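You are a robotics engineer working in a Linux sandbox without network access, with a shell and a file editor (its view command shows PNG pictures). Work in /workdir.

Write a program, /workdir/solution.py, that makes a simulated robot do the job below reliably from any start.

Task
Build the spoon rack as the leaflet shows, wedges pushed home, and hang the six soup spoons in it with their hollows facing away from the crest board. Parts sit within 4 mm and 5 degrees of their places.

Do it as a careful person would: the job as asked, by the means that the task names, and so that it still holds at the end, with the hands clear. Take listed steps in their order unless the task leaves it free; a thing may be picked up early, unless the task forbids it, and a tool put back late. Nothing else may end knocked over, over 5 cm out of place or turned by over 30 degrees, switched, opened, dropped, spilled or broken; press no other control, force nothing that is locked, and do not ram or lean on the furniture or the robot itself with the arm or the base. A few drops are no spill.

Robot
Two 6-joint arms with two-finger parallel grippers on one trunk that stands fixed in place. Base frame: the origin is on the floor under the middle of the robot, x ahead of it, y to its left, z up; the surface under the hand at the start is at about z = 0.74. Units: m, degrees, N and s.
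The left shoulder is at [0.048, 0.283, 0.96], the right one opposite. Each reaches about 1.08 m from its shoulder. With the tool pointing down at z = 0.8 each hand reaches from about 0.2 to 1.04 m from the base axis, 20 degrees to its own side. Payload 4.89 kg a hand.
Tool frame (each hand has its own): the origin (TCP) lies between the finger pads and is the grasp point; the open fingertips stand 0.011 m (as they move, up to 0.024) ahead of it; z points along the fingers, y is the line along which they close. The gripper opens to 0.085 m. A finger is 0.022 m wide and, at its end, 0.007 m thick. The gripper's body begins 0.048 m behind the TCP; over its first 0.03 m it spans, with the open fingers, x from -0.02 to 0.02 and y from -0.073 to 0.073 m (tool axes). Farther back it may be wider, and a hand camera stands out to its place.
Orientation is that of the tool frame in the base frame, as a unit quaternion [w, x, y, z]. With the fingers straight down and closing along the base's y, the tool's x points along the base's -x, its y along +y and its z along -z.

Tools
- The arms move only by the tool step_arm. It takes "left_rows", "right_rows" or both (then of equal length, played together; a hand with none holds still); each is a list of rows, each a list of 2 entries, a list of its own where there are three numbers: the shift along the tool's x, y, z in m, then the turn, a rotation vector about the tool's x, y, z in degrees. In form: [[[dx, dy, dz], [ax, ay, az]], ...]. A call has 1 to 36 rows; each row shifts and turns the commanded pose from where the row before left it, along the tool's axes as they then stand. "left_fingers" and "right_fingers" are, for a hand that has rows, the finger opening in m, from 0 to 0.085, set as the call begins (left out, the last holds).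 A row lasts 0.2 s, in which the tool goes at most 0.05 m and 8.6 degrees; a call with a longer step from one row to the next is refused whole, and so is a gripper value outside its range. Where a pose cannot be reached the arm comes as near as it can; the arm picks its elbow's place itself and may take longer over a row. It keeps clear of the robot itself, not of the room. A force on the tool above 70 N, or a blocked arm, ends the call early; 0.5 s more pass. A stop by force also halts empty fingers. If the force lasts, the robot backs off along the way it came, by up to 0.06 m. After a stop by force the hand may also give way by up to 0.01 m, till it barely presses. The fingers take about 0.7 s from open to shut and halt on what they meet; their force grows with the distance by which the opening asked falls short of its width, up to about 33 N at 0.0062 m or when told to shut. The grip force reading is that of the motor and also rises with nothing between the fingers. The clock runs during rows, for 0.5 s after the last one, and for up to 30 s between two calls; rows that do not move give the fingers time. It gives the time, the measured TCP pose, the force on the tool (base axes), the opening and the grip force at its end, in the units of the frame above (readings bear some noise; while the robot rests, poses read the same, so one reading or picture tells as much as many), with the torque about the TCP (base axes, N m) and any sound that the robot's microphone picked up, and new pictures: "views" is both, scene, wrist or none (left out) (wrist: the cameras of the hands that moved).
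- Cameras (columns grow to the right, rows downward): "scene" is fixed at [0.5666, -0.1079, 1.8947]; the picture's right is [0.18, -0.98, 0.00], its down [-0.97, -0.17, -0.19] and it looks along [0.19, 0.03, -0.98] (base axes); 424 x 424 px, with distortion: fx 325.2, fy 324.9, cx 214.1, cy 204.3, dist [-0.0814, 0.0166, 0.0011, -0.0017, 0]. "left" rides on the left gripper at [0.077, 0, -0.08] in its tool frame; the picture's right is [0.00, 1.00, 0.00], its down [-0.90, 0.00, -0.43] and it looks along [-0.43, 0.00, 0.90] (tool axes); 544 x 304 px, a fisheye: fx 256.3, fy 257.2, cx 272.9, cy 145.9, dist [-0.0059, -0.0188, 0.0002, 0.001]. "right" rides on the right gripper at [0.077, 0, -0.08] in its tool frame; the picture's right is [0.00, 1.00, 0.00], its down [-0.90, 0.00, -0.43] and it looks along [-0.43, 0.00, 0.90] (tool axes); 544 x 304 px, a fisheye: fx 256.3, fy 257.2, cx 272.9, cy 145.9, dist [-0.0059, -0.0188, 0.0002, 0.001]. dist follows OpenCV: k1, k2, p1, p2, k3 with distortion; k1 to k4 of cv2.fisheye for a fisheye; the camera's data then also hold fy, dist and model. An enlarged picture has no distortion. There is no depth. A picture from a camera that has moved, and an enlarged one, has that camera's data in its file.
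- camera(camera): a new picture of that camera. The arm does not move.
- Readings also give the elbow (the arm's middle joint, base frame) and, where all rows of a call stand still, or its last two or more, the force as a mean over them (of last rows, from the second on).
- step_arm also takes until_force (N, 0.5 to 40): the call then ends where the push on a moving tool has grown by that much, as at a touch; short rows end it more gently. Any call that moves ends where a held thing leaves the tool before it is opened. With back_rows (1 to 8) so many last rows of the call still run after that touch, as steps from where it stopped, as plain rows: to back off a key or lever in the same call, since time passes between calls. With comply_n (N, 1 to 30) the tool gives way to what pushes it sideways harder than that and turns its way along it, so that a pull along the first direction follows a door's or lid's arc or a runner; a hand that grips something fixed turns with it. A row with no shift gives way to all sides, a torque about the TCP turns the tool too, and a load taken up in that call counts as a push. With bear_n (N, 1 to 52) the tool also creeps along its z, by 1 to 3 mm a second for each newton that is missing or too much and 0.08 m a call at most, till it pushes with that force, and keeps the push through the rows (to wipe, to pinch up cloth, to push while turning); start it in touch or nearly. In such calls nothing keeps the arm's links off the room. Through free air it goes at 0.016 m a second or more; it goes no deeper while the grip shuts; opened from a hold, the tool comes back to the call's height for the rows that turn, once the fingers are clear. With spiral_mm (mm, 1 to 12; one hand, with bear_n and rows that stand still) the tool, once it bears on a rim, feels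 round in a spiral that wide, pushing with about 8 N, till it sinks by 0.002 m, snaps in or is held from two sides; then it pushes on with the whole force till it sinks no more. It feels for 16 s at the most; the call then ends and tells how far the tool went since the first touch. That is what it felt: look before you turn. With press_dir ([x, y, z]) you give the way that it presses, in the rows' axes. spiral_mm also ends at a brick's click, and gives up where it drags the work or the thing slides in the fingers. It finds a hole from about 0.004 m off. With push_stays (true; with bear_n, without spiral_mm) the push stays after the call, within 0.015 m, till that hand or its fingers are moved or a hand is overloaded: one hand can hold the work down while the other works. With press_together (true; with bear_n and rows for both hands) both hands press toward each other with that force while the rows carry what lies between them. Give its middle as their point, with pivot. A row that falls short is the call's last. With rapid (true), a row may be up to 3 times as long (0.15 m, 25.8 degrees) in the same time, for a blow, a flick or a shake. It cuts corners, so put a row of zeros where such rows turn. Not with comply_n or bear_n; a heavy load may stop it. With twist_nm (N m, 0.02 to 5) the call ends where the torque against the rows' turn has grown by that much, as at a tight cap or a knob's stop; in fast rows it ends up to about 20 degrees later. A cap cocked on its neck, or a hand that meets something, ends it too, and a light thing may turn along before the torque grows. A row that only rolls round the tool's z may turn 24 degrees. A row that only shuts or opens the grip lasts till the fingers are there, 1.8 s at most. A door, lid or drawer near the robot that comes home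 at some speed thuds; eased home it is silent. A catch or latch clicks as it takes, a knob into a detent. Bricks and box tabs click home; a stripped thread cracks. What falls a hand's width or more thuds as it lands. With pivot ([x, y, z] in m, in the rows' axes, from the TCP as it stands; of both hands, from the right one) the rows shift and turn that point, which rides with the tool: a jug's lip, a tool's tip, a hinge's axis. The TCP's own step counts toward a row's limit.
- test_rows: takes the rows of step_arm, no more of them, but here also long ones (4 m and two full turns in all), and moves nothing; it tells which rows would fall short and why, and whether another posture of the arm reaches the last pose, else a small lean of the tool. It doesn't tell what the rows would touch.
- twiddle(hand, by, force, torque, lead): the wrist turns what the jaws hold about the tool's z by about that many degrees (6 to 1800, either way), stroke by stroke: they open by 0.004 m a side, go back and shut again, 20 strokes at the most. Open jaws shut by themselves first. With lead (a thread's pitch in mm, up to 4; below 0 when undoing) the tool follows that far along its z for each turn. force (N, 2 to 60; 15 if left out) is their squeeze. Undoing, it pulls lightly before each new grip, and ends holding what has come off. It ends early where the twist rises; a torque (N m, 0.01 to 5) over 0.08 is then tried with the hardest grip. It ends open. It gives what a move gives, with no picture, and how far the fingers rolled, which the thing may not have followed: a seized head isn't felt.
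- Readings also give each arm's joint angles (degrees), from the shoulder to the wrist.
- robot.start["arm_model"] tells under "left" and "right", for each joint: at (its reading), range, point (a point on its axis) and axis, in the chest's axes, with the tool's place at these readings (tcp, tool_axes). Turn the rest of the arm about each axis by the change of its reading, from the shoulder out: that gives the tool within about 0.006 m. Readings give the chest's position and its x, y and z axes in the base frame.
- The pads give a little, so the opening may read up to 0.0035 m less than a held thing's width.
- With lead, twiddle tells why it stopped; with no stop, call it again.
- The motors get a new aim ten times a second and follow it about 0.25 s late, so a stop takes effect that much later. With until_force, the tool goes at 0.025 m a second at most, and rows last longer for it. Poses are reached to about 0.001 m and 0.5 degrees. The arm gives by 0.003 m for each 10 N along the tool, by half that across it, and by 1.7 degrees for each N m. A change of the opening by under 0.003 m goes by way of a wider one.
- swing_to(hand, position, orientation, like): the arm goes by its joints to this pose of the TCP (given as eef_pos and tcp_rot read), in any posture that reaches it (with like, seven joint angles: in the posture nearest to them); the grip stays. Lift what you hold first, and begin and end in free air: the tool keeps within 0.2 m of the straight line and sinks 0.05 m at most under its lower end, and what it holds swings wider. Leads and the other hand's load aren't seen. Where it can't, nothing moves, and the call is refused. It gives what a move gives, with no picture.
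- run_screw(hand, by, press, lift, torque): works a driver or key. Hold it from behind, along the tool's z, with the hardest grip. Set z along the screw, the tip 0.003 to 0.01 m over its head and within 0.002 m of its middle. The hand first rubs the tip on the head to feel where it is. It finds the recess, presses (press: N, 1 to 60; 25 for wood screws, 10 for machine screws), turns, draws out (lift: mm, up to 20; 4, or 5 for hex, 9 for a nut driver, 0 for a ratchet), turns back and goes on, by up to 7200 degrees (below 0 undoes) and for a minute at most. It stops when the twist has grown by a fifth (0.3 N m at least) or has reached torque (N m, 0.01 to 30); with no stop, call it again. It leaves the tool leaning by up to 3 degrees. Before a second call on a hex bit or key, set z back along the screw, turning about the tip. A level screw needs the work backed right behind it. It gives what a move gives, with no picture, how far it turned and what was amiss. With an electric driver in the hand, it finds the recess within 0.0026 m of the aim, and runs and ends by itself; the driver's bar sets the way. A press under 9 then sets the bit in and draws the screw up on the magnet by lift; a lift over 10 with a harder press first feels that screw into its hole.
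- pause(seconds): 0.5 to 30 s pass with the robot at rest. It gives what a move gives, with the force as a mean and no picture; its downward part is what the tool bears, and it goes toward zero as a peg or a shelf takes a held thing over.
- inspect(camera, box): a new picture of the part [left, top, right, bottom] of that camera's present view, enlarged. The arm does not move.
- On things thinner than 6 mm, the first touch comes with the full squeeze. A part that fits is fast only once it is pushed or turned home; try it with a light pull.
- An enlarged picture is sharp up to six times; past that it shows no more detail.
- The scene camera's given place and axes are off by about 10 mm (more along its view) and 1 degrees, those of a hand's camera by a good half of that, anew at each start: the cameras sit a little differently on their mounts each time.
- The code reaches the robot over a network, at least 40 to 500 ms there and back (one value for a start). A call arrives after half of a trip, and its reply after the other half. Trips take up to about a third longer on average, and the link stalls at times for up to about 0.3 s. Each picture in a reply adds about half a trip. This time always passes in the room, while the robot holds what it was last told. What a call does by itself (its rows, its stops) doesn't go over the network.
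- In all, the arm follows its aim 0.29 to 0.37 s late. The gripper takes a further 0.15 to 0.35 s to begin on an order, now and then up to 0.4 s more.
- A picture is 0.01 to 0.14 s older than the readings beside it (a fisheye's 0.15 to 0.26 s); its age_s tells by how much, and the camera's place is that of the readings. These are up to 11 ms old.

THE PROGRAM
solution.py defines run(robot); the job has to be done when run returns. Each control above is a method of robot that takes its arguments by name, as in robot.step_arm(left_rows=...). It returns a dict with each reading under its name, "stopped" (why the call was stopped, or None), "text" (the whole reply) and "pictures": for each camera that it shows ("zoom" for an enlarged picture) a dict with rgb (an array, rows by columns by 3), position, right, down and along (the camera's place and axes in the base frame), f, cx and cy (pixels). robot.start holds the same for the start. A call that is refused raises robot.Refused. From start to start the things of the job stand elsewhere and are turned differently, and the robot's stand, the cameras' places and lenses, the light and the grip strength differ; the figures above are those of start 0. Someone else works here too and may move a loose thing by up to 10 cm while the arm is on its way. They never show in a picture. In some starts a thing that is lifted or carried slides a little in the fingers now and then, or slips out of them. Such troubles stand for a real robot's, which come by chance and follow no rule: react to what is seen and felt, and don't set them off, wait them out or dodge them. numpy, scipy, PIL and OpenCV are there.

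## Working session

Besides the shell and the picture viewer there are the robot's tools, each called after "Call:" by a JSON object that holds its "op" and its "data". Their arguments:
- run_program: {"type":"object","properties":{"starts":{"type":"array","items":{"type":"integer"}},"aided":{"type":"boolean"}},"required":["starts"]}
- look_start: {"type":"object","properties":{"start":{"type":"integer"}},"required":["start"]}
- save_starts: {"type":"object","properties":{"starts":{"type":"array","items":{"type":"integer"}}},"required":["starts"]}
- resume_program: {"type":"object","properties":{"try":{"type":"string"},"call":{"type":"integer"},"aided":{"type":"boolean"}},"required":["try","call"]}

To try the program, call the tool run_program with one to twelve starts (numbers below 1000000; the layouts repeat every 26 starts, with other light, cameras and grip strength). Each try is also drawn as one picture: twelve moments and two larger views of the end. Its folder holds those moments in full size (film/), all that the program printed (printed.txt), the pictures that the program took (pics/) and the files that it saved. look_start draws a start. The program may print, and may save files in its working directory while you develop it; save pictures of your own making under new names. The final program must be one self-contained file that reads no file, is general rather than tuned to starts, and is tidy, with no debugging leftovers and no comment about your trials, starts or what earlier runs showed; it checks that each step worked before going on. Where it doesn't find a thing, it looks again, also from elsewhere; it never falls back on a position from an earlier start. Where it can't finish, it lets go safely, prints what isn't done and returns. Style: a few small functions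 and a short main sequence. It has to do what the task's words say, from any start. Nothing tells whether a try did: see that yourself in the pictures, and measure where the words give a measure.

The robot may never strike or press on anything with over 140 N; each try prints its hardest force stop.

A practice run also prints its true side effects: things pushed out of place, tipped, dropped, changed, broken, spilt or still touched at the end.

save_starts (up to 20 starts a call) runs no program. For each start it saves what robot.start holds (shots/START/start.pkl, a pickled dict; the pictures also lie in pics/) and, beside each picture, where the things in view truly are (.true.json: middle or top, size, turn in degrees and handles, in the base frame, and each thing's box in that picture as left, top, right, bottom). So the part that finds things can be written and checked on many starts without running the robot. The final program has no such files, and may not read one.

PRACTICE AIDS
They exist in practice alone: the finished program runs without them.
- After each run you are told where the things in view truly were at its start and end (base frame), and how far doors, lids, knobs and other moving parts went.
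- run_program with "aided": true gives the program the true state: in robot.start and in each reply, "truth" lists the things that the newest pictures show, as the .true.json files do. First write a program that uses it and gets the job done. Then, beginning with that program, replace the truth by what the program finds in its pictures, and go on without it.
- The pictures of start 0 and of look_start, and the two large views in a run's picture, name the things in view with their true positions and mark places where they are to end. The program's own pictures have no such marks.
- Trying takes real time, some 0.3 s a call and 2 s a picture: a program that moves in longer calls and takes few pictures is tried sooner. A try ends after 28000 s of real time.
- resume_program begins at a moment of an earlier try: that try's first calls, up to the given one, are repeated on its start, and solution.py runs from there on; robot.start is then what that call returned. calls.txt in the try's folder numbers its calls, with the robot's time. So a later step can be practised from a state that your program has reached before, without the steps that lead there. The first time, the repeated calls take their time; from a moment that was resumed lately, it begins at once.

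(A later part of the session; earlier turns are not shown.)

```bash
cd /workdir; cat src/30_vision.py src/40_arms.py
```

```text
# ---------------------------------------------------------------- pictures

MOUNT = frame((77, 0, -80), (-0.903, 0, -0.43), (-0.43, 0, 0.903))
UNCALIBRATED = (9, 9, 6, 1, 1, 2)
# Logarithms of red/green, blue/green and brightness, less those of the bench top: the mean and the spread.
COLOURS = {"oak": ((0.42, -0.29, 0.1), (0.09, 0.15, 0.7)), "walnut": ((0.32, -0.01, -0.4), (0.11, 0.1, 0.5)),
           "ash": ((0.27, -0.12, 0.5), (0.08, 0.12, 0.37)), "cherry": ((0.57, -0.34, 0.1), (0.09, 0.12, 0.5)),
           "paper": ((0.17, 0.11, 0.6), (0.08, 0.08, 0.3)), "bench": ((0, 0, -0.2), (0.08, 0.09, 0.9))}


def log_colours(rgb):
    logs = np.log(cv2.GaussianBlur(rgb.astype(np.float32), (0, 0), 0.6) + 4)
    return np.stack([logs[..., 0] - logs[..., 1], logs[..., 2] - logs[..., 1], logs[..., 1]], -1)


def bench_colour(colours):
    """The median colour of the green pixels and their share."""
    red, blue, light = np.moveaxis(colours, -1, 0)
    green = (light > 3.6) & (blue < 0.03) & (red + blue < -0.15) & (red < -0.08)
    return (np.median(colours[green], 0) if green.any() else np.array([-0.15, -0.11, 4.7])), green.mean()


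class Lens:
    """What is known of a camera: the colour it gives the bench, and its error of place, turn and scale (%)."""

    def __init__(self, picture):
        self.bench, self.error, self.calibrated = bench_colour(log_colours(picture["rgb"]))[0], np.zeros(7), False


class View:
    """A picture and the place it was taken from; a hand camera's view knows its tool pose and fingers."""

    def __init__(self, picture, lens, tcp=None, fingers=np.zeros((0, 4))):
        self.picture, self.lens = picture, lens
        self.nominal = frame(np.array(picture["position"]) * 1000, picture["down"], np.array(picture["along"]))
        self.tool = self.nominal @ inv(MOUNT)
        if tcp is not None:
            self.tool[:3, 3] = tcp
            self.nominal = self.tool @ MOUNT
        self.fingers = np.c_[carry(self.tool, fingers[:, :3]), fingers[:, 3]]
        colours = log_colours(picture["rgb"])
        own, share = bench_colour(colours)
        self.colours = (colours - np.r_[lens.bench[:2], (own if share > 0.03 else lens.bench)[2]]).astype(np.float32)
        self.levels = (picture["rgb"].astype(np.float32) / 255) ** 1.4 * 300
        self.usable = cv2.blur(picture["rgb"].max(-1), (5, 5)) > 6
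        self.usable = cv2.erode(self.usable.astype(np.float32), np.ones((7, 7)), borderValue=0)
        for (column, row), ball in zip(self.pixels(self.fingers[:, :3]), self.fingers):
            radius = picture["f"] * (ball[3] + 1.5) / norm(ball[:3] - self.eye)
            if abs(column) + abs(row) < 5000:
                cv2.circle(self.usable, (int(column), int(row)), int(radius), 0, -1)

    @property
    def eye(self):
        return carry(self.nominal, self.lens.error[:3])

    def pixels(self, points, error=None):
        error, picture = self.lens.error if error is None else error, self.picture
        local = carry(inv(self.nominal @ pose(*error[:6])), points)
        flat = local[..., :2] / np.maximum(local[..., 2:], 1e-3)
        radius = norm(flat, axis=-1, keepdims=True) + 1e-9
        if picture.get("model") == "fisheye":
            angle = np.arctan(radius)
            flat = flat / radius * angle * np.polyval(np.r_[picture["dist"][::-1], 1], angle ** 2)
        elif "dist" in picture:
            k1, k2, p1, p2 = picture["dist"][:4]
            skew = 2 * flat * (flat @ [p2, p1])[..., None] + radius ** 2 * [p2, p1]
            flat = flat * (1 + k1 * radius ** 2 + k2 * radius ** 4) + skew
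        focal = np.array([picture["f"], picture.get("fy", picture["f"])]) * (1 + error[6] / 100)
        return np.clip(flat * focal + (picture["cx"], picture["cy"]), -1e4, 1e4)

    def likeness(self, material):
        """For each pixel, from 0 to 1, how like this material it looks; where red is clipped, it may be redder."""
        mean, spread = np.float32(COLOURS[material])
        off = (self.colours - mean) / spread
        clipped = (self.picture["rgb"][..., 0] > 247) & (self.picture["rgb"][..., 2] < 215) & (off[..., 0] < 0)
        off[clipped, 0] /= 3
        return np.minimum(1.4 * np.exp(-0.5 * (off ** 2).sum(-1)), 1)


def sample(image, pixels):
    """The image at a two-dimensional array of pixel positions."""
    return cv2.remap(np.asarray(image, np.float32), pixels.astype(np.float32), None, cv2.INTER_LINEAR)


def lattice(low, high, cell, height):
    columns, rows = np.meshgrid(np.arange(low[0], high[0], cell), np.arange(low[1], high[1], cell))
    return np.stack([columns, rows, np.full(columns.shape, float(height))], -1)


def plan_view(views, material, points, hiding=()):
    """The likeness to a material at these points, mostly from the nearest view, and the highest in any view.

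    Both are -1 where no view shows the point.
    """
    total, weight = np.zeros((2,) + points.shape[:2])
    highest = weight - 1
    for view in views:
        pixels, far = view.pixels(points), norm(points - view.eye, axis=-1)
        shown = (sample(view.usable, pixels) > 0.9) & (far < 800)
        for thing in hiding:
            shown[shown] = ~thing.hides(points[shown], view.eye)
        trust, likeness = shown * (300 / far) ** 6, sample(view.likeness(material), pixels)
        total, weight = total + trust * likeness, weight + trust
        highest = np.maximum(highest, np.where(shown, likeness, -1))
    return np.where(weight > 0, total / np.maximum(weight, 1e-9), -1), highest


def matches(shape, image, cell):
    """Places in a plan view where the shape's outline fits, the best first: the score up to 1, x, y and angle."""
    half = int((shape.radius + 12) / cell)
    points = lattice((-half * cell,) * 2, ((half + 0.5) * cell,) * 2, cell, 0)
    middle, image = (shape.low + shape.high) / 2, np.pad(np.where(image < 0, 0.3, image), half)
    best, angles = -1.0, 0.0
    for angle in np.arange(0, 360 / len(shape.turns), 7.5 if shape.radius < 40 else 4):
        away = shape.field(carry(pose(*middle, rz=-angle), points))
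        inside, border = away < 0, (away > 1.5) & (away < 11)
        score = cv2.matchTemplate(np.float32(image), np.float32(inside / inside.sum() - border / border.sum()), cv2.TM_CCORR)
        best, angles = np.maximum(score, best), np.where(score > best, angle, angles)
    peaks = np.argwhere((best == ndimage.maximum_filter(best, int(22 / cell))) & (best > 0.25))
    return sorted([(best[row, column], column * cell, row * cell, angles[row, column]) for row, column in peaks])[::-1]


class Edges:
    """The edges of some things that a view should show, and how the picture changes across each."""

    def __init__(self, view, things, others, reach):
        self.view, self.offsets = view, np.arange(-reach, reach + 0.1, 0.5)
        points, tangents = np.concatenate([self.facing(thing) for thing in things], 1)
        shown = sample(view.usable, view.pixels(points)[None])[0] > 0.9 if len(points) else np.zeros(0, bool)
        for other in others + [thing for thing in things if not thing.shape.bowl]:
            shown[shown] = ~other.hides(points[shown], view.eye)
        self.points, self.pixels = points[shown], view.pixels(points[shown])
        along = view.pixels(self.points + tangents[shown]) - self.pixels
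        self.normals = unit(along[:, ::-1] * (1, -1))
        self.weights = np.clip(norm(along, axis=1), 0.1, 1)
        self.slopes = np.zeros((0, len(self.offsets)))
        if shown.any():
            steps = np.arange(-reach - 0.5, reach + 0.6, 0.5)[:, None]
            across = self.pixels[:, None] + steps * self.normals[:, None]
            profile = sum(sample(view.levels, across + k * unit(along)[:, None]) for k in (-1.5, 0, 1.5)) / 3
            change = norm(profile[:, 2:] - profile[:, :-2], axis=2) * (sample(view.usable, across)[:, 1:-1] > 0.9)
            self.slopes = change / (12 + 0.06 * profile[:, 1:-1].mean(2))
            for a, b in spatial.cKDTree(self.pixels).query_pairs(2.5):
                if norm(self.points[a] - self.points[b]) > 6:
                    self.weights[[a, b]] = np.minimum(self.weights[[a, b]], 0.3)

    def facing(self, thing):
        shape = thing.shape
        towards = unit(carry(inv(thing.pose), self.view.eye) - shape.points)
        first, second = np.einsum("nfk,nk->fn", shape.faces, towards)
        chosen = first * second < 0 if shape.bowl else np.maximum(first, second) > 0.03
        return carry(thing.pose, shape.points[chosen]), shape.tangents[chosen] @ thing.pose[:3, :3].T

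    def nearest(self):
        """For each edge sample the offset of the picture's edge and how marked it is."""
        rows = np.arange(len(self.slopes))
        index = np.argmax((self.slopes * np.exp(-0.7 * (self.offsets / self.offsets[-1]) ** 2))[:, 1:-1], 1) + 1
        before, peak, after = (self.slopes[rows, index + k] for k in (-1, 0, 1))
        fine = np.clip(0.5 * (before - after) / np.minimum(before - 2 * peak + after, -1e-6), -1, 1)
        return self.offsets[index] + 0.5 * fine, np.clip((peak - 0.12) / 0.3, 0, 1) * (peak >= np.maximum(before, after))


class Fit:
    """Moves things as one piece, about and along the axes of a pivot, till their edges lie on those in the views.

    Afterwards support is the share of the edges found, seen their length in samples, and motion what was done.
    """

    def __init__(self, things, views, spread, others=(), pivot=None):
        self.things, self.views, self.spread = things, views, np.array(spread, float)
        self.others = [other for other in others if other not in things]
        self.pivot = things[0].pose @ pose(*things[0].shape.centre) if pivot is None else pivot
        self.start, self.state = [thing.pose for thing in things], np.zeros(6)
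        self.motion, self.support, self.seen = np.eye(4), 0, 0
        edges, rates = self.observe(2)
        if len(rates) < 12:
            return
        reach = np.clip(np.percentile(norm(rates * self.spread, axis=1), 80) * 2.5, 4, 60)
        self.search(*self.observe(np.ceil(reach)))
        for reach in (5, 3, 2.5, 2.5):
            self.refine(*self.observe(reach), reach / 4)

    def moved(self, state):
        return self.pivot @ pose(*state) @ inv(self.pivot)

    def place(self, state):
        self.state, self.motion = state, self.moved(state)
        for thing, start in zip(self.things, self.start):
            thing.pose = self.motion @ start

    def observe(self, reach):
        """The edges in all views, and by how many pixels each moves across itself with each of the six numbers."""
        edges = [Edges(view, self.things, self.others, reach) for view in self.views]
        steps = [self.moved(self.state + 0.1 * axis) @ inv(self.motion) for axis in np.eye(6)]
        rates = [np.stack([((e.view.pixels(carry(step, e.points)) - e.pixels) * e.normals).sum(1) * 10
                           for step in steps], 1) for e in edges]
        return edges, np.concatenate(rates)

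    def search(self, edges, rates):
        """Draws poses ever closer round those whose edges match best."""
        slopes, weights = (np.concatenate([getattr(e, name) for e in edges]) for name in ("slopes", "weights"))
        every = slice(None, None, len(slopes) // 500 + 1)
        slopes, weights, rates = slopes[every], weights[every], rates[every] * self.spread
        marks = slopes / (slopes + 0.6)
        marks = np.pad(marks - marks.mean(1, keepdims=True), ((0, 0), (1, 1))) * weights[:, None]
        width, random = marks.shape[1], np.random.default_rng(0)
        draws = random.normal(size=(4000, 6)) * 1.2
        for blur in np.geomspace(max(width / 24, 2), 1.5, 6):
            blurred = ndimage.gaussian_filter1d(marks, blur, axis=1) * blur ** 0.5
            index = np.clip(np.rint(2 * draws @ rates.T + width // 2), 0, width - 1).astype(int)
            score = blurred[np.arange(len(marks)), index].sum(1) / weights.sum() - 0.004 * (draws ** 2).sum(1)
            best = draws[np.argsort(-score)[:40]]
            pairs = best[random.integers(40, size=(3, 1500))]
            draws = np.r_[best, pairs[0] + 0.5 * (pairs[1] - pairs[2]) * random.random((1500, 1))]
        self.place(best[0] * self.spread)

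    def refine(self, edges, rates, scale):
        offsets, marked = np.concatenate([e.nearest() for e in edges], 1)
        weights, step = np.concatenate([e.weights for e in edges]), np.zeros(6)
        rates, state = rates * self.spread, self.state / np.maximum(self.spread, 1e-9)
        for _ in range(5):
            trust = weights * marked / (1 + ((offsets - rates @ step) / scale) ** 2)
            step = np.linalg.solve(rates.T * trust @ rates + np.eye(6), rates.T @ (trust * offsets) - state)
        self.place(self.state + step * self.spread)
        self.seen = weights.sum()
        self.support = (weights * marked * (abs(offsets - rates @ step) < 1.3)).sum() / max(self.seen, 8)


def calibrate(views, foot):
    """Finds the errors of the hand cameras, and the foot's pose, from views of the foot from many sides."""
    sightings, foot.pose = [], flat(foot.pose, FOOT.thick)
    for view in views:
        alone = Thing(FOOT, foot.pose)
        if Fit([alone], [view], UNCALIBRATED).support > 0.45:
            edges = Edges(view, [alone], [], 2.5)
            offsets, marked = edges.nearest()
            good = marked * edges.weights > 0.4
            found = edges.pixels + offsets[:, None] * edges.normals
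            sightings.append((view, carry(inv(alone.pose), edges.points[good]), found[good], edges.normals[good]))
    lenses = list(dict.fromkeys(view.lens for view in views))

    def misses(state):
        where, errors = foot.pose @ pose(*state[:2], rz=state[2]), state[3:].reshape(-1, 7)
        pixels = [((view.pixels(carry(where, points), errors[lenses.index(view.lens)]) - found) * normals).sum(1)
                  for view, points, found, normals in sightings]
        return np.concatenate(pixels + [(errors / (5, 5, 5, 0.6, 0.6, 0.6, 0.15)).ravel()])

    start = np.concatenate([np.zeros(3)] + [lens.error for lens in lenses])
    result = optimize.least_squares(misses, start, loss="soft_l1", f_scale=0.5)
    foot.pose = foot.pose @ pose(*result.x[:2], rz=result.x[2])
    for lens, error in zip(lenses, result.x[3:].reshape(-1, 7)):
        lens.error, lens.calibrated = error, sum(view.lens is lens for view, *_ in sightings) >= 4
    return np.median(abs(result.fun))
# ---------------------------------------------------------------- the arms

SHOULDER, UPPER, FORE, OFFSET, WRIST, FLANGE = np.array([60, -420, 960]), 425, 392, 134, 100, 242
LIMITS = np.array([(-165, 165), (-90, 107), (8, 158), (-60, 268), (18, 162), (-172, 172)])
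RAISE = np.array([0, 1, 0, 1, 0, 0])


def fingertip(opening):
    """How far the fingertips stand ahead of the tool's origin."""
    return np.sqrt(57 ** 2 - (opening / 2 - 5) ** 2) - 33


def gripper_balls(opening):
    """Balls (x, y, z, radius) in the tool's frame that fill the fingers and their links, then the rest."""
    half, tip, swing = opening / 2, fingertip(opening), opening / 85
    knuckle, elbow = np.array([half + 25, tip - 51]), np.array([55 + 7 * swing, -64 - 23 * swing])
    finger = [(x, half + y, tip, 0) for x in (-11, 11) for y in (0, 7)]
    finger += [(x, half + 3.5, tip - 3.5, 3.5) for x in (-7.5, 0, 7.5)]
    finger += [(x, half + 6.8, tip - z, 6.8) for x in (-5, 5) for z in (12, 21, 30)]
    finger += [(x, half + 9, tip - 44, 9) for x in (-11, 0, 11)] + [(x, *knuckle, 9) for x in (-6, 6)]
    finger += [(0, *(knuckle + (elbow - knuckle) * t), 14) for t in (0.5, 1)] + [(0, 22, -69, 22)]
    body = [(0, 0, -69, 22), (0, 0, -112, 44), (0, 0, -150, 46), (0, 0, -195, 50), (-42, 0, -94, 20), (-42, 0, -112, 20),
            (81, 0, -99, 25), (56, 0, -112, 16)]
    return np.array(finger + [(x, -y, z, r) for x, y, z, r in finger] + body, float)


def placed(poses, balls):
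    """The balls carried by each of the poses."""
    points = balls[..., :3] @ np.swapaxes(poses[..., :3, :3], -1, -2) + poses[..., None, :3, 3]
    return np.concatenate([points, np.broadcast_to(balls[..., 3:], points.shape[:-1] + (1,))], -1)


def folded(tools, links):
    """Whether the gripper's knuckles or camera come too near the arm's own forearm and wrist."""
    bulges = placed(tools, np.array([(0, 62, -87, 14), (0, -62, -87, 14), (-42, 0, -94, 20), (81, 0, -99, 25)]))
    bulges, links = bulges[..., None, :], links[..., None, 5:15, :]
    return (norm((bulges - links)[..., :3], axis=-1) - (bulges + links)[..., 3]).min((-2, -1)) < 22


class Arm:
    """Kinematics of an arm in its usual posture; the left one mirrors the right. All methods take batches."""

    def __init__(self, name):
        self.name, self.mirror = name, np.diag([1, 1 if name == "right" else -1, 1, 1])

    def joints(self, tools):
        """Joint angles for tool poses; out of reach, the elbow's angle is negative."""
        x, _, z, origin = np.moveaxis((self.mirror @ tools @ self.mirror)[..., :3, :], -1, 0)
        wrist = origin - FLANGE * z - SHOULDER
        away = np.maximum(norm(wrist[..., :2], axis=-1), OFFSET)
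        pan = np.arctan2(wrist[..., 1], wrist[..., 0]) - np.arcsin(OFFSET / away)
        ahead = np.stack([np.cos(pan), np.sin(pan), 0 * pan], -1)
        pitch = np.arctan2(-(z * ahead).sum(-1), -z[..., 2])
        link = ahead * np.cos(pitch)[..., None] - Z * np.sin(pitch)[..., None]
        out, up = ((wrist - WRIST * link) * ahead).sum(-1), (wrist - WRIST * link)[..., 2]
        bend = (out ** 2 + up ** 2 - UPPER ** 2 - FORE ** 2) / (2 * UPPER * FORE)
        elbow = np.arccos(np.clip(bend, -1, 1)) - np.maximum(bend - 1, 0)
        lift = np.arctan2(out, up) - np.arctan2(FORE * np.sin(elbow), UPPER + FORE * np.cos(elbow))
        lean = np.arccos(np.clip((z * np.cross(Z, ahead)).sum(-1), -1, 1))
        spin = np.arctan2((x * np.cross(link, z)).sum(-1), -(x * link).sum(-1))
        return np.degrees(np.stack([pan, lift, elbow, lift + elbow - pitch, lean, spin], -1))

    @staticmethod
    def slack(joints):
        """By how many degrees the joints stay within their limits."""
        return np.minimum(joints - LIMITS[:, 0], LIMITS[:, 1] - joints).min(-1)

    def chain(self, joints):
        """The tool poses at these joint angles, and balls that fill the arm."""
        pan, lift, elbow, wrist, lean, spin = np.moveaxis(np.radians(joints), -1, 0)[..., None]
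        ahead, side = X * np.cos(pan) + Y * np.sin(pan), Y * np.cos(pan) - X * np.sin(pan)
        upper, fore, link = (ahead * np.sin(a) + Z * np.cos(a)
                             for a in (lift, lift + elbow, lift + elbow - wrist + np.pi / 2))
        z = np.cross(link, side) * -np.sin(lean) + side * np.cos(lean)
        x = np.cross(link, z) * np.sin(spin) - link * np.cos(spin)
        middle = SHOULDER + UPPER * upper
        end = middle + FORE * fore
        head = end + OFFSET * side + WRIST * link
        tools = np.zeros(x.shape[:-1] + (4, 4)) + np.eye(4)
        tools[..., :3, :] = np.stack([x, np.cross(z, x), z, head + FLANGE * z], -1)
        balls = [(SHOULDER + UPPER * t * upper + 138 * side, 66) for t in (0.3, 0.55, 0.8, 1)] + [(middle + 20 * side, 62)]
        balls += [(middle + FORE * t * fore + 7 * side, 46) for t in (0.15, 0.3, 0.45, 0.6, 0.75, 0.88)]
        balls += [(end + s * side, 46) for s in (-15, 22, 60, 98)] + [(head - s * link, 46) for s in (0, 40, 80, 120)]
        balls += [(head + s * z, 46) for s in (-26, 22)]
        balls = np.stack([np.concatenate([point, 0 * pan + radius], -1) for point, radius in balls], -2)
        return self.mirror @ tools @ self.mirror, balls @ self.mirror
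```

```bash
cd /workdir; cat src/50_hands.py src/55_views.py
```

```text
BACK, LIFT = 40, 34 * Z


class Hand(Arm):
    """An arm with its gripper and camera. aim is the pose last commanded, tool the one last read.

    load is the thing it holds, grasp the grip used for it, and hold the load's pose in the tool's frame.
    """

    def __init__(self, robot, room, name):
        super().__init__(name)
        self.robot, self.room, self.load, self.grasp, self.hold = robot, room, None, None, None
        self.lens = Lens(robot.start["pictures"][name])
        self.read(robot.start)
        self.aim, self.halt = self.tool, ""
        self.wait_at(self.tool)

    def wait_at(self, rest):
        """Makes this the pose in which the hand waits while the other works; idle fills the arm there."""
        balls = np.r_[self.chain(self.joints(rest))[1], placed(rest, gripper_balls(85))]
        self.rest, self.idle = rest, balls[balls[:, 3] > 20]

    def read(self, reply):
        self.reply, self.tool = reply, pose(*np.array(reply[self.name + "_eef_pos"]) * 1000)
        self.tool[:3, :3] = Rotation.from_quat(np.roll(reply[self.name + "_tcp_rot"], -1)).as_matrix()
        self.width, self.force = reply[self.name + "_grip_width"] * 1000, np.array(reply[self.name + "_force"])
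        if self.load:
            self.load.pose = self.tool @ self.hold

    def bulk(self, opening=0):
        """Balls in the tool's frame that fill the gripper, opened at least this far, and its load."""
        own = gripper_balls(max(opening, self.width))
        return np.r_[own, placed(self.hold, self.load.shape.balls)] if self.load else own

    def clearance(self, joints, bulk, things=None):
        """The least gap to the room, with these things in it, for each posture; -100 for one that is impossible."""
        able, things = self.slack(joints) > -4, things or self.room.without(self.load)
        gaps, bulk = np.full(able.shape, -100.0), np.broadcast_to(bulk, able.shape + bulk.shape[-2:])
        for first in range(0, able.sum(), 400):
            batch = tuple(index[first:first + 400] for index in np.nonzero(able))
            tools, links = self.chain(joints[batch])
            balls = np.concatenate([links, placed(tools, bulk[batch])], -2)
            gaps[batch] = np.where(folded(tools, links), -100, self.room.clearance(balls, self, things))
        return gaps

    def follow(self, poses, opening=None, **options):
        """Commands these poses one after the other; tells whether the arm stopped on the way."""
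        if opening is not None:
            options[self.name + "_fingers"] = float(np.clip(opening, 0, 85)) / 1000
        for first in range(0, len(poses), 36):
            path = np.array([self.aim, *poses[first:first + 36]])
            steps = [numbers(step) for step in inv(path[:-1]) @ path[1:]]
            rows = [[(step[:3] / 1000).tolist(), step[3:].tolist()] for step in steps]
            self.read(self.robot.step_arm(**{self.name + "_rows": rows}, **options))
            self.aim = path[-1]
            self.halt = self.reply["stopped"] or ("out of reach" if "out of reach" in self.reply["text"] else "")
            if self.halt:
                passed = [path[0]] + [p for a, b in zip(path, path[1:]) for p in between(a, b, 0.5, 0.5)]
                self.aim = min(passed, key=lambda p: np.dot(apart(p, self.tool), (1, 3)))
            if "now the measured one" in self.halt or "out of reach" in self.halt:
                self.aim = self.tool
            if self.load and (self.width < 3 or "left the" in self.halt):
                lost, self.load = self.load, None
                lost.pose = lost.origin
                self.room.dropped.add(lost.shape)
                self.grip(self.grasp.opening)
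                raise Trouble(f"the {lost.shape.name} slipped out of the {self.name} hand")
            if self.halt:
                return True
        return False

    def shift(self, vector, step=15, **options):
        """A straight move from the commanded pose; tells whether it was stopped."""
        return self.follow(between(self.aim, shifted(self.aim, vector), step), **options)

    def settle(self, goal, within=0.8, tip=pose()):
        """Corrects the aim till the tool, or a tip that it carries, is at a near goal; tells whether it was stopped."""
        for share in (1, 0.7, 0.6, 0.6, 0.6, 0.6):
            error = numbers(inv(self.tool @ tip) @ goal @ tip)
            if norm(error[:3]) < within and norm(error[3:]) < 0.7 * within:
                break
            if self.follow(between(self.aim, self.aim @ tip @ pose(*error * share) @ inv(tip), 4, 2), until_force=5):
                return True
        return False

    def grip(self, opening):
        self.follow([self.aim], opening)

    def adopt(self, thing, grip):
        """Takes a thing on which the fingers have shut as the load; the pads have squared and centred it."""
        miss = numbers(inv(thing.pose @ grip.pose) @ self.tool)
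        self.load, self.grasp, self.hold = thing, grip, inv(grip.hold @ pose(miss[0], 0, miss[2], ry=miss[4]))

    def release(self, opening):
        """Lets go and draws back along the fingers."""
        self.load = None
        self.grip(opening)
        self.shift(-BACK * self.aim[:3, 2], 10)

    def waypoints(self, ends):
        """Postures through which a way between two tool poses may lead: theirs, and more above and around them.

        With a load there are also postures that hold it low over the bench between them.
        """
        own, random = self.joints(ends), np.random.default_rng(0)
        backed = [self.joints(tools) for tools in (ends @ pose(z=-50), shifted(ends, 50 * Z), shifted(ends, 120 * Z))]
        spread = random.uniform(0.2, 1.3, (200, 1))
        drawn = own[0] + (own[1] - own[0]) * random.choice((0, 0.5, 1), (200, 1))
        drawn += spread * (random.normal(size=(200, 6)) * (12, 12, 20, 25, 20, 30) - 20 * RAISE)
        nodes = np.concatenate([own, *backed, *(own - angle * RAISE for angle in (5, 12, 22, 36)), drawn])
        if not self.load:
            return nodes
        turned, gone = np.clip(random.uniform(-0.4, 1.2, (2, 200, 1)), 0, 1)
        tools = self.chain(own[0] + (own[1] - own[0]) * turned)[0]
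        first, last = (ends @ self.hold)[:, :3] @ np.r_[self.load.shape.centre, 1]
        shifts = first + (last - first) * gone + random.normal(size=(200, 3)) * 70 * random.random((200, 1))
        shifts -= (tools @ self.hold)[:, :3] @ np.r_[self.load.shape.centre, 1]
        shifts[:, 2] = BENCH + 28 + random.exponential(60, 200) - placed(tools @ self.hold, self.load.shape.balls)[..., 2].min(1)
        return np.r_[nodes, self.joints(shifted(tools, shifts))]

    def risks(self, joints, plan):
        """How much it would matter if the load fell at these postures: from high, off the bench, on things in the plan."""
        if not self.load:
            return np.zeros(len(joints))
        points = placed(inv(self.room.bench) @ self.chain(joints)[0] @ self.hold, self.load.shape.balls[::3])[..., :3]
        middle = points.mean(1)
        return (np.maximum(points[..., 2].min(1) - 40, 0) / 25 + np.maximum(80 - middle[:, :2].min(1), 0) / 8
                + (plan(middle) < 25))

    def route(self, goal, opening=0):
        """Tool poses along a short and safe free way to the goal, or None; it may be narrow only near its ends."""
        bulk, ends = self.bulk(opening), np.array([self.aim, goal])
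        tight, margin = self.clearance(self.joints(ends), bulk), 13 if self.load in self.room.stock else 26
        plan = self.load and floor_plan(self.room, self.room.without(self.load))

        def free(joints):
            far = np.stack([remoteness(self.chain(joints)[0], end) for end in ends], 1)
            return self.clearance(joints, bulk) >= np.minimum((tight - 2 + 0.2 * np.maximum(far - 40, 0)).min(1), margin)

        nodes = self.waypoints(ends)
        nodes = nodes[free(nodes)]
        risks, places = self.risks(nodes, plan), self.chain(nodes)[0][:, :3, 3]
        lengths, legs = spatial.distance.cdist(nodes, nodes) * (1 + (risks + risks[:, None]) / 2) + 8, {}
        untried = np.ones(lengths.shape, bool)
        for attempt in range(600 if tight[1] > 5 else 0):
            distances, onward = csgraph.dijkstra(lengths, indices=1, return_predecessors=True)
            if np.isinf(distances[0]):
                break
            way = [0]
            while way[-1] != 1:
                way.append(onward[way[-1]])
            for a, b in set(zip(way, way[1:])) - set(legs):
                leg = np.linspace(nodes[a], nodes[b], int(max(abs(nodes[b] - nodes[a]) / (1, 1, 1, 2, 2, 4))) + 2)
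                blocked = [*leg[::6][~free(leg[::6])]] or [*leg[~free(leg)]]
                legs[a, b], untried[a, b], untried[b, a] = leg, False, False
                length = norm(nodes[b] - nodes[a]) * (1 + self.risks(leg, plan).mean()) + 8
                lengths[a, b] = lengths[b, a] = np.inf if blocked else length
                if blocked:
                    lengths += 20 * untried * (passing(places, self.chain(blocked[len(blocked) // 2])[0][:3, 3]) < 40)
            if lengths[way[:-1], way[1:]].sum() <= distances[0] * (1.05 + attempt / 300):
                return self.paced(np.concatenate([legs[leg] for leg in zip(way, way[1:])]), bulk)
        return None

    def paced(self, joints, bulk):
        """Tool poses along these postures, one for each row, closer together where the way is narrow."""
        tools = self.chain(joints)[0]
        steps = remoteness(tools[1:], tools[:-1])
        gone = np.r_[0, np.cumsum(steps)]
        pace = np.min(np.clip(0.7 * self.clearance(joints, bulk), 7, 46) + 0.3 * abs(gone - gone[:, None]), 1)
        turns = remoteness(tools[1:], tools[:-1], 0) / 16
        time = np.r_[0, np.cumsum(np.maximum(turns, steps / pace[1:]) + 1e-6)]
        times = np.linspace(0, time[-1], int(time[-1]) + 2)[1:]
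        return list(self.chain(np.stack([np.interp(times, time, angles) for angles in joints.T], 1))[0])

    def go(self, goal, opening=None, poses=None, **options):
        """Moves to the goal through free air, with the other arm out of the way; tells whether a touch stopped it."""
        poses = poses or self.route(goal, opening or 0)
        if not poses:
            raise Trouble(f"no free way for the {self.name} arm")
        for other in self.room.hands:
            if other is not self and not other.resting():
                other.go(other.rest)
        poses = [p for a, b in zip([self.aim] + poses, poses) for p in between(a, b, 49, 8.4)]
        if self.follow(poses, opening, **options) and not options:
            raise Trouble(f"the {self.name} arm was stopped: {self.halt}")
        self.aim = self.aim @ pose(*numbers(inv(self.aim) @ self.tool) / 2)
        return bool(self.halt)

    def resting(self):
        return max(apart(self.aim, self.rest)) < 8

    def withdraw(self):
        """Chooses a place to wait at that is well clear of the wall, and goes there."""
        postures = np.array([(pan, -12, 105, 95, 90, 0.0) for pan in range(-30, 61, 15)])
        rest = self.chain(postures[np.argmax(np.minimum(self.clearance(postures, self.bulk()), 50))])[0]
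        self.go(rest)
        self.wait_at(rest)

    def look(self):
        """A picture from the hand's camera at rest."""
        self.follow([self.aim], views="wrist")
        return self.view(self.reply["pictures"][self.name])

    def view(self, picture):
        view = View(picture, self.lens, self.tool[:3, 3], gripper_balls(self.width)[:-4])
        self.tool = view.tool
        if self.load:
            self.load.pose = self.tool @ self.hold
        return view


class Room:
    """The bench, whose frame lies at its front right corner with x to the back, and all that stands on it.

    length is how far to the left the work reaches, wall how far to the right of the bench the arms may go. Of the
    things, rack lists the foot and what is built on it, and stock the stand and what came in it. misses lists the
    tool poses at which a grip has failed, and dropped holds the shapes of which one has fallen.
    """

    def __init__(self, robot):
        self.things, self.rack, self.stock, self.layers, self.misses, self.dropped = [], [], [], [], [], set()
        self.hands = [Hand(robot, self, name) for name in ("left", "right")]
        self.bench, self.length, self.wall = pose(z=BENCH), None, -30

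    def without(self, *things):
        return [thing for thing in self.things if thing not in things]

    def working(self):
        return [hand for hand in self.hands if hand.lens.calibrated]

    def stocked(self):
        return [thing for thing in self.stock if not thing.seat and thing not in self.loads()]

    def loads(self):
        return [hand.load for hand in self.hands if hand.load]

    def clearance(self, balls, hand, things):
        """For each set of balls the least gap to the bench, the wall at its right, the things and the other arm."""
        points, radii = balls[..., :3].reshape(-1, 3), balls[..., 3].ravel()
        local = carry(inv(self.bench), points)
        gaps = np.minimum(local[:, 2], local[:, 1] + self.wall)
        for field, height in self.layers:
            near = local[:, 2] - radii < height + 60
            gaps[near] = np.minimum(gaps[near], extruded(field(local[near]), local[near, 2] - height))
        low = np.flatnonzero(local[:, 2] - radii < 330)
        for thing, far in zip(things, spatial.distance.cdist([thing.centre for thing in things] + [X], points[low])):
            near = low[far - radii[low] < thing.shape.radius + 40]
            if len(near):
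                gaps[near] = np.minimum(gaps[near], thing.distance(points[near]))
        idle, = (other.idle for other in self.hands if other is not hand)
        near = np.all((points > idle[:, :3].min(0) - 220) & (points < idle[:, :3].max(0) + 220), 1)
        gaps[near] = np.minimum(gaps[near], (spatial.distance.cdist(points[near], idle[:, :3]) - idle[:, 3]).min(1) - 45)
        return (gaps - radii).reshape(balls.shape[:-1]).min(-1)
# ---------------------------------------------------------------- where to look from

def vantages(hand, target, distance, taken, wanted):
    """Free tool poses, with costs, whose camera faces the target and differs by wanted degrees from those taken."""
    ways = [Z] + [heading(a) * np.cos(up) + Z * np.sin(up) for up in np.radians((72, 56, 40)) for a in range(0, 360, 30)]
    cameras = np.array([frame(target + way * distance, heading(spin + 7), -way)
                        for way in ways for spin in range(0, 360, 30)])
    tools = cameras @ inv(MOUNT)
    joints = hand.joints(tools)
    costs = norm((joints - hand.joints(hand.aim)) * (2, 1, 0.5, 0.7, 1, 0.5), axis=1) / 8 + 25 * (1 + cameras[:, 2, 2])
    for view in taken:
        sideways = np.degrees(np.arccos(np.clip(cameras[:, :3, 2] @ unit(target - view.eye), -1, 1)))
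        turned = np.degrees(Rotation.from_matrix(view.tool[:3, :3].T @ tools[:, :3, :3]).magnitude())
        costs += np.maximum(wanted - np.minimum(sideways, 45) - np.maximum(turned - 45, 0) * (wanted > 45), 0)
    for thing in hand.room.things:
        if thing is not hand.load and thing.distance(target) > 15:
            costs += 60 * np.repeat(thing.hides(target[None].repeat(len(ways), 0), cameras[::12, :3, 3]), 12)
    free = (hand.clearance(joints, hand.bulk()) > 18) & (hand.slack(joints) > 5)
    return [(cost, hand, tool) for cost, tool in zip(costs[free], tools[free])]


def look_at(hands, target, distance, taken=(), wanted=45):
    """A view of the target from about this distance, with the handiest of the hands."""
    for farther in (1, 1.4, 1.9):
        options = [option for hand in hands for option in vantages(hand, target, distance * farther, taken, wanted)]
        for _, hand, tool in sorted(options, key=lambda option: option[0])[:3]:
            poses = hand.route(tool)
            if poses:
                hand.go(tool, poses=poses)
                return hand.look()
    raise Trouble("no place to look from")
```

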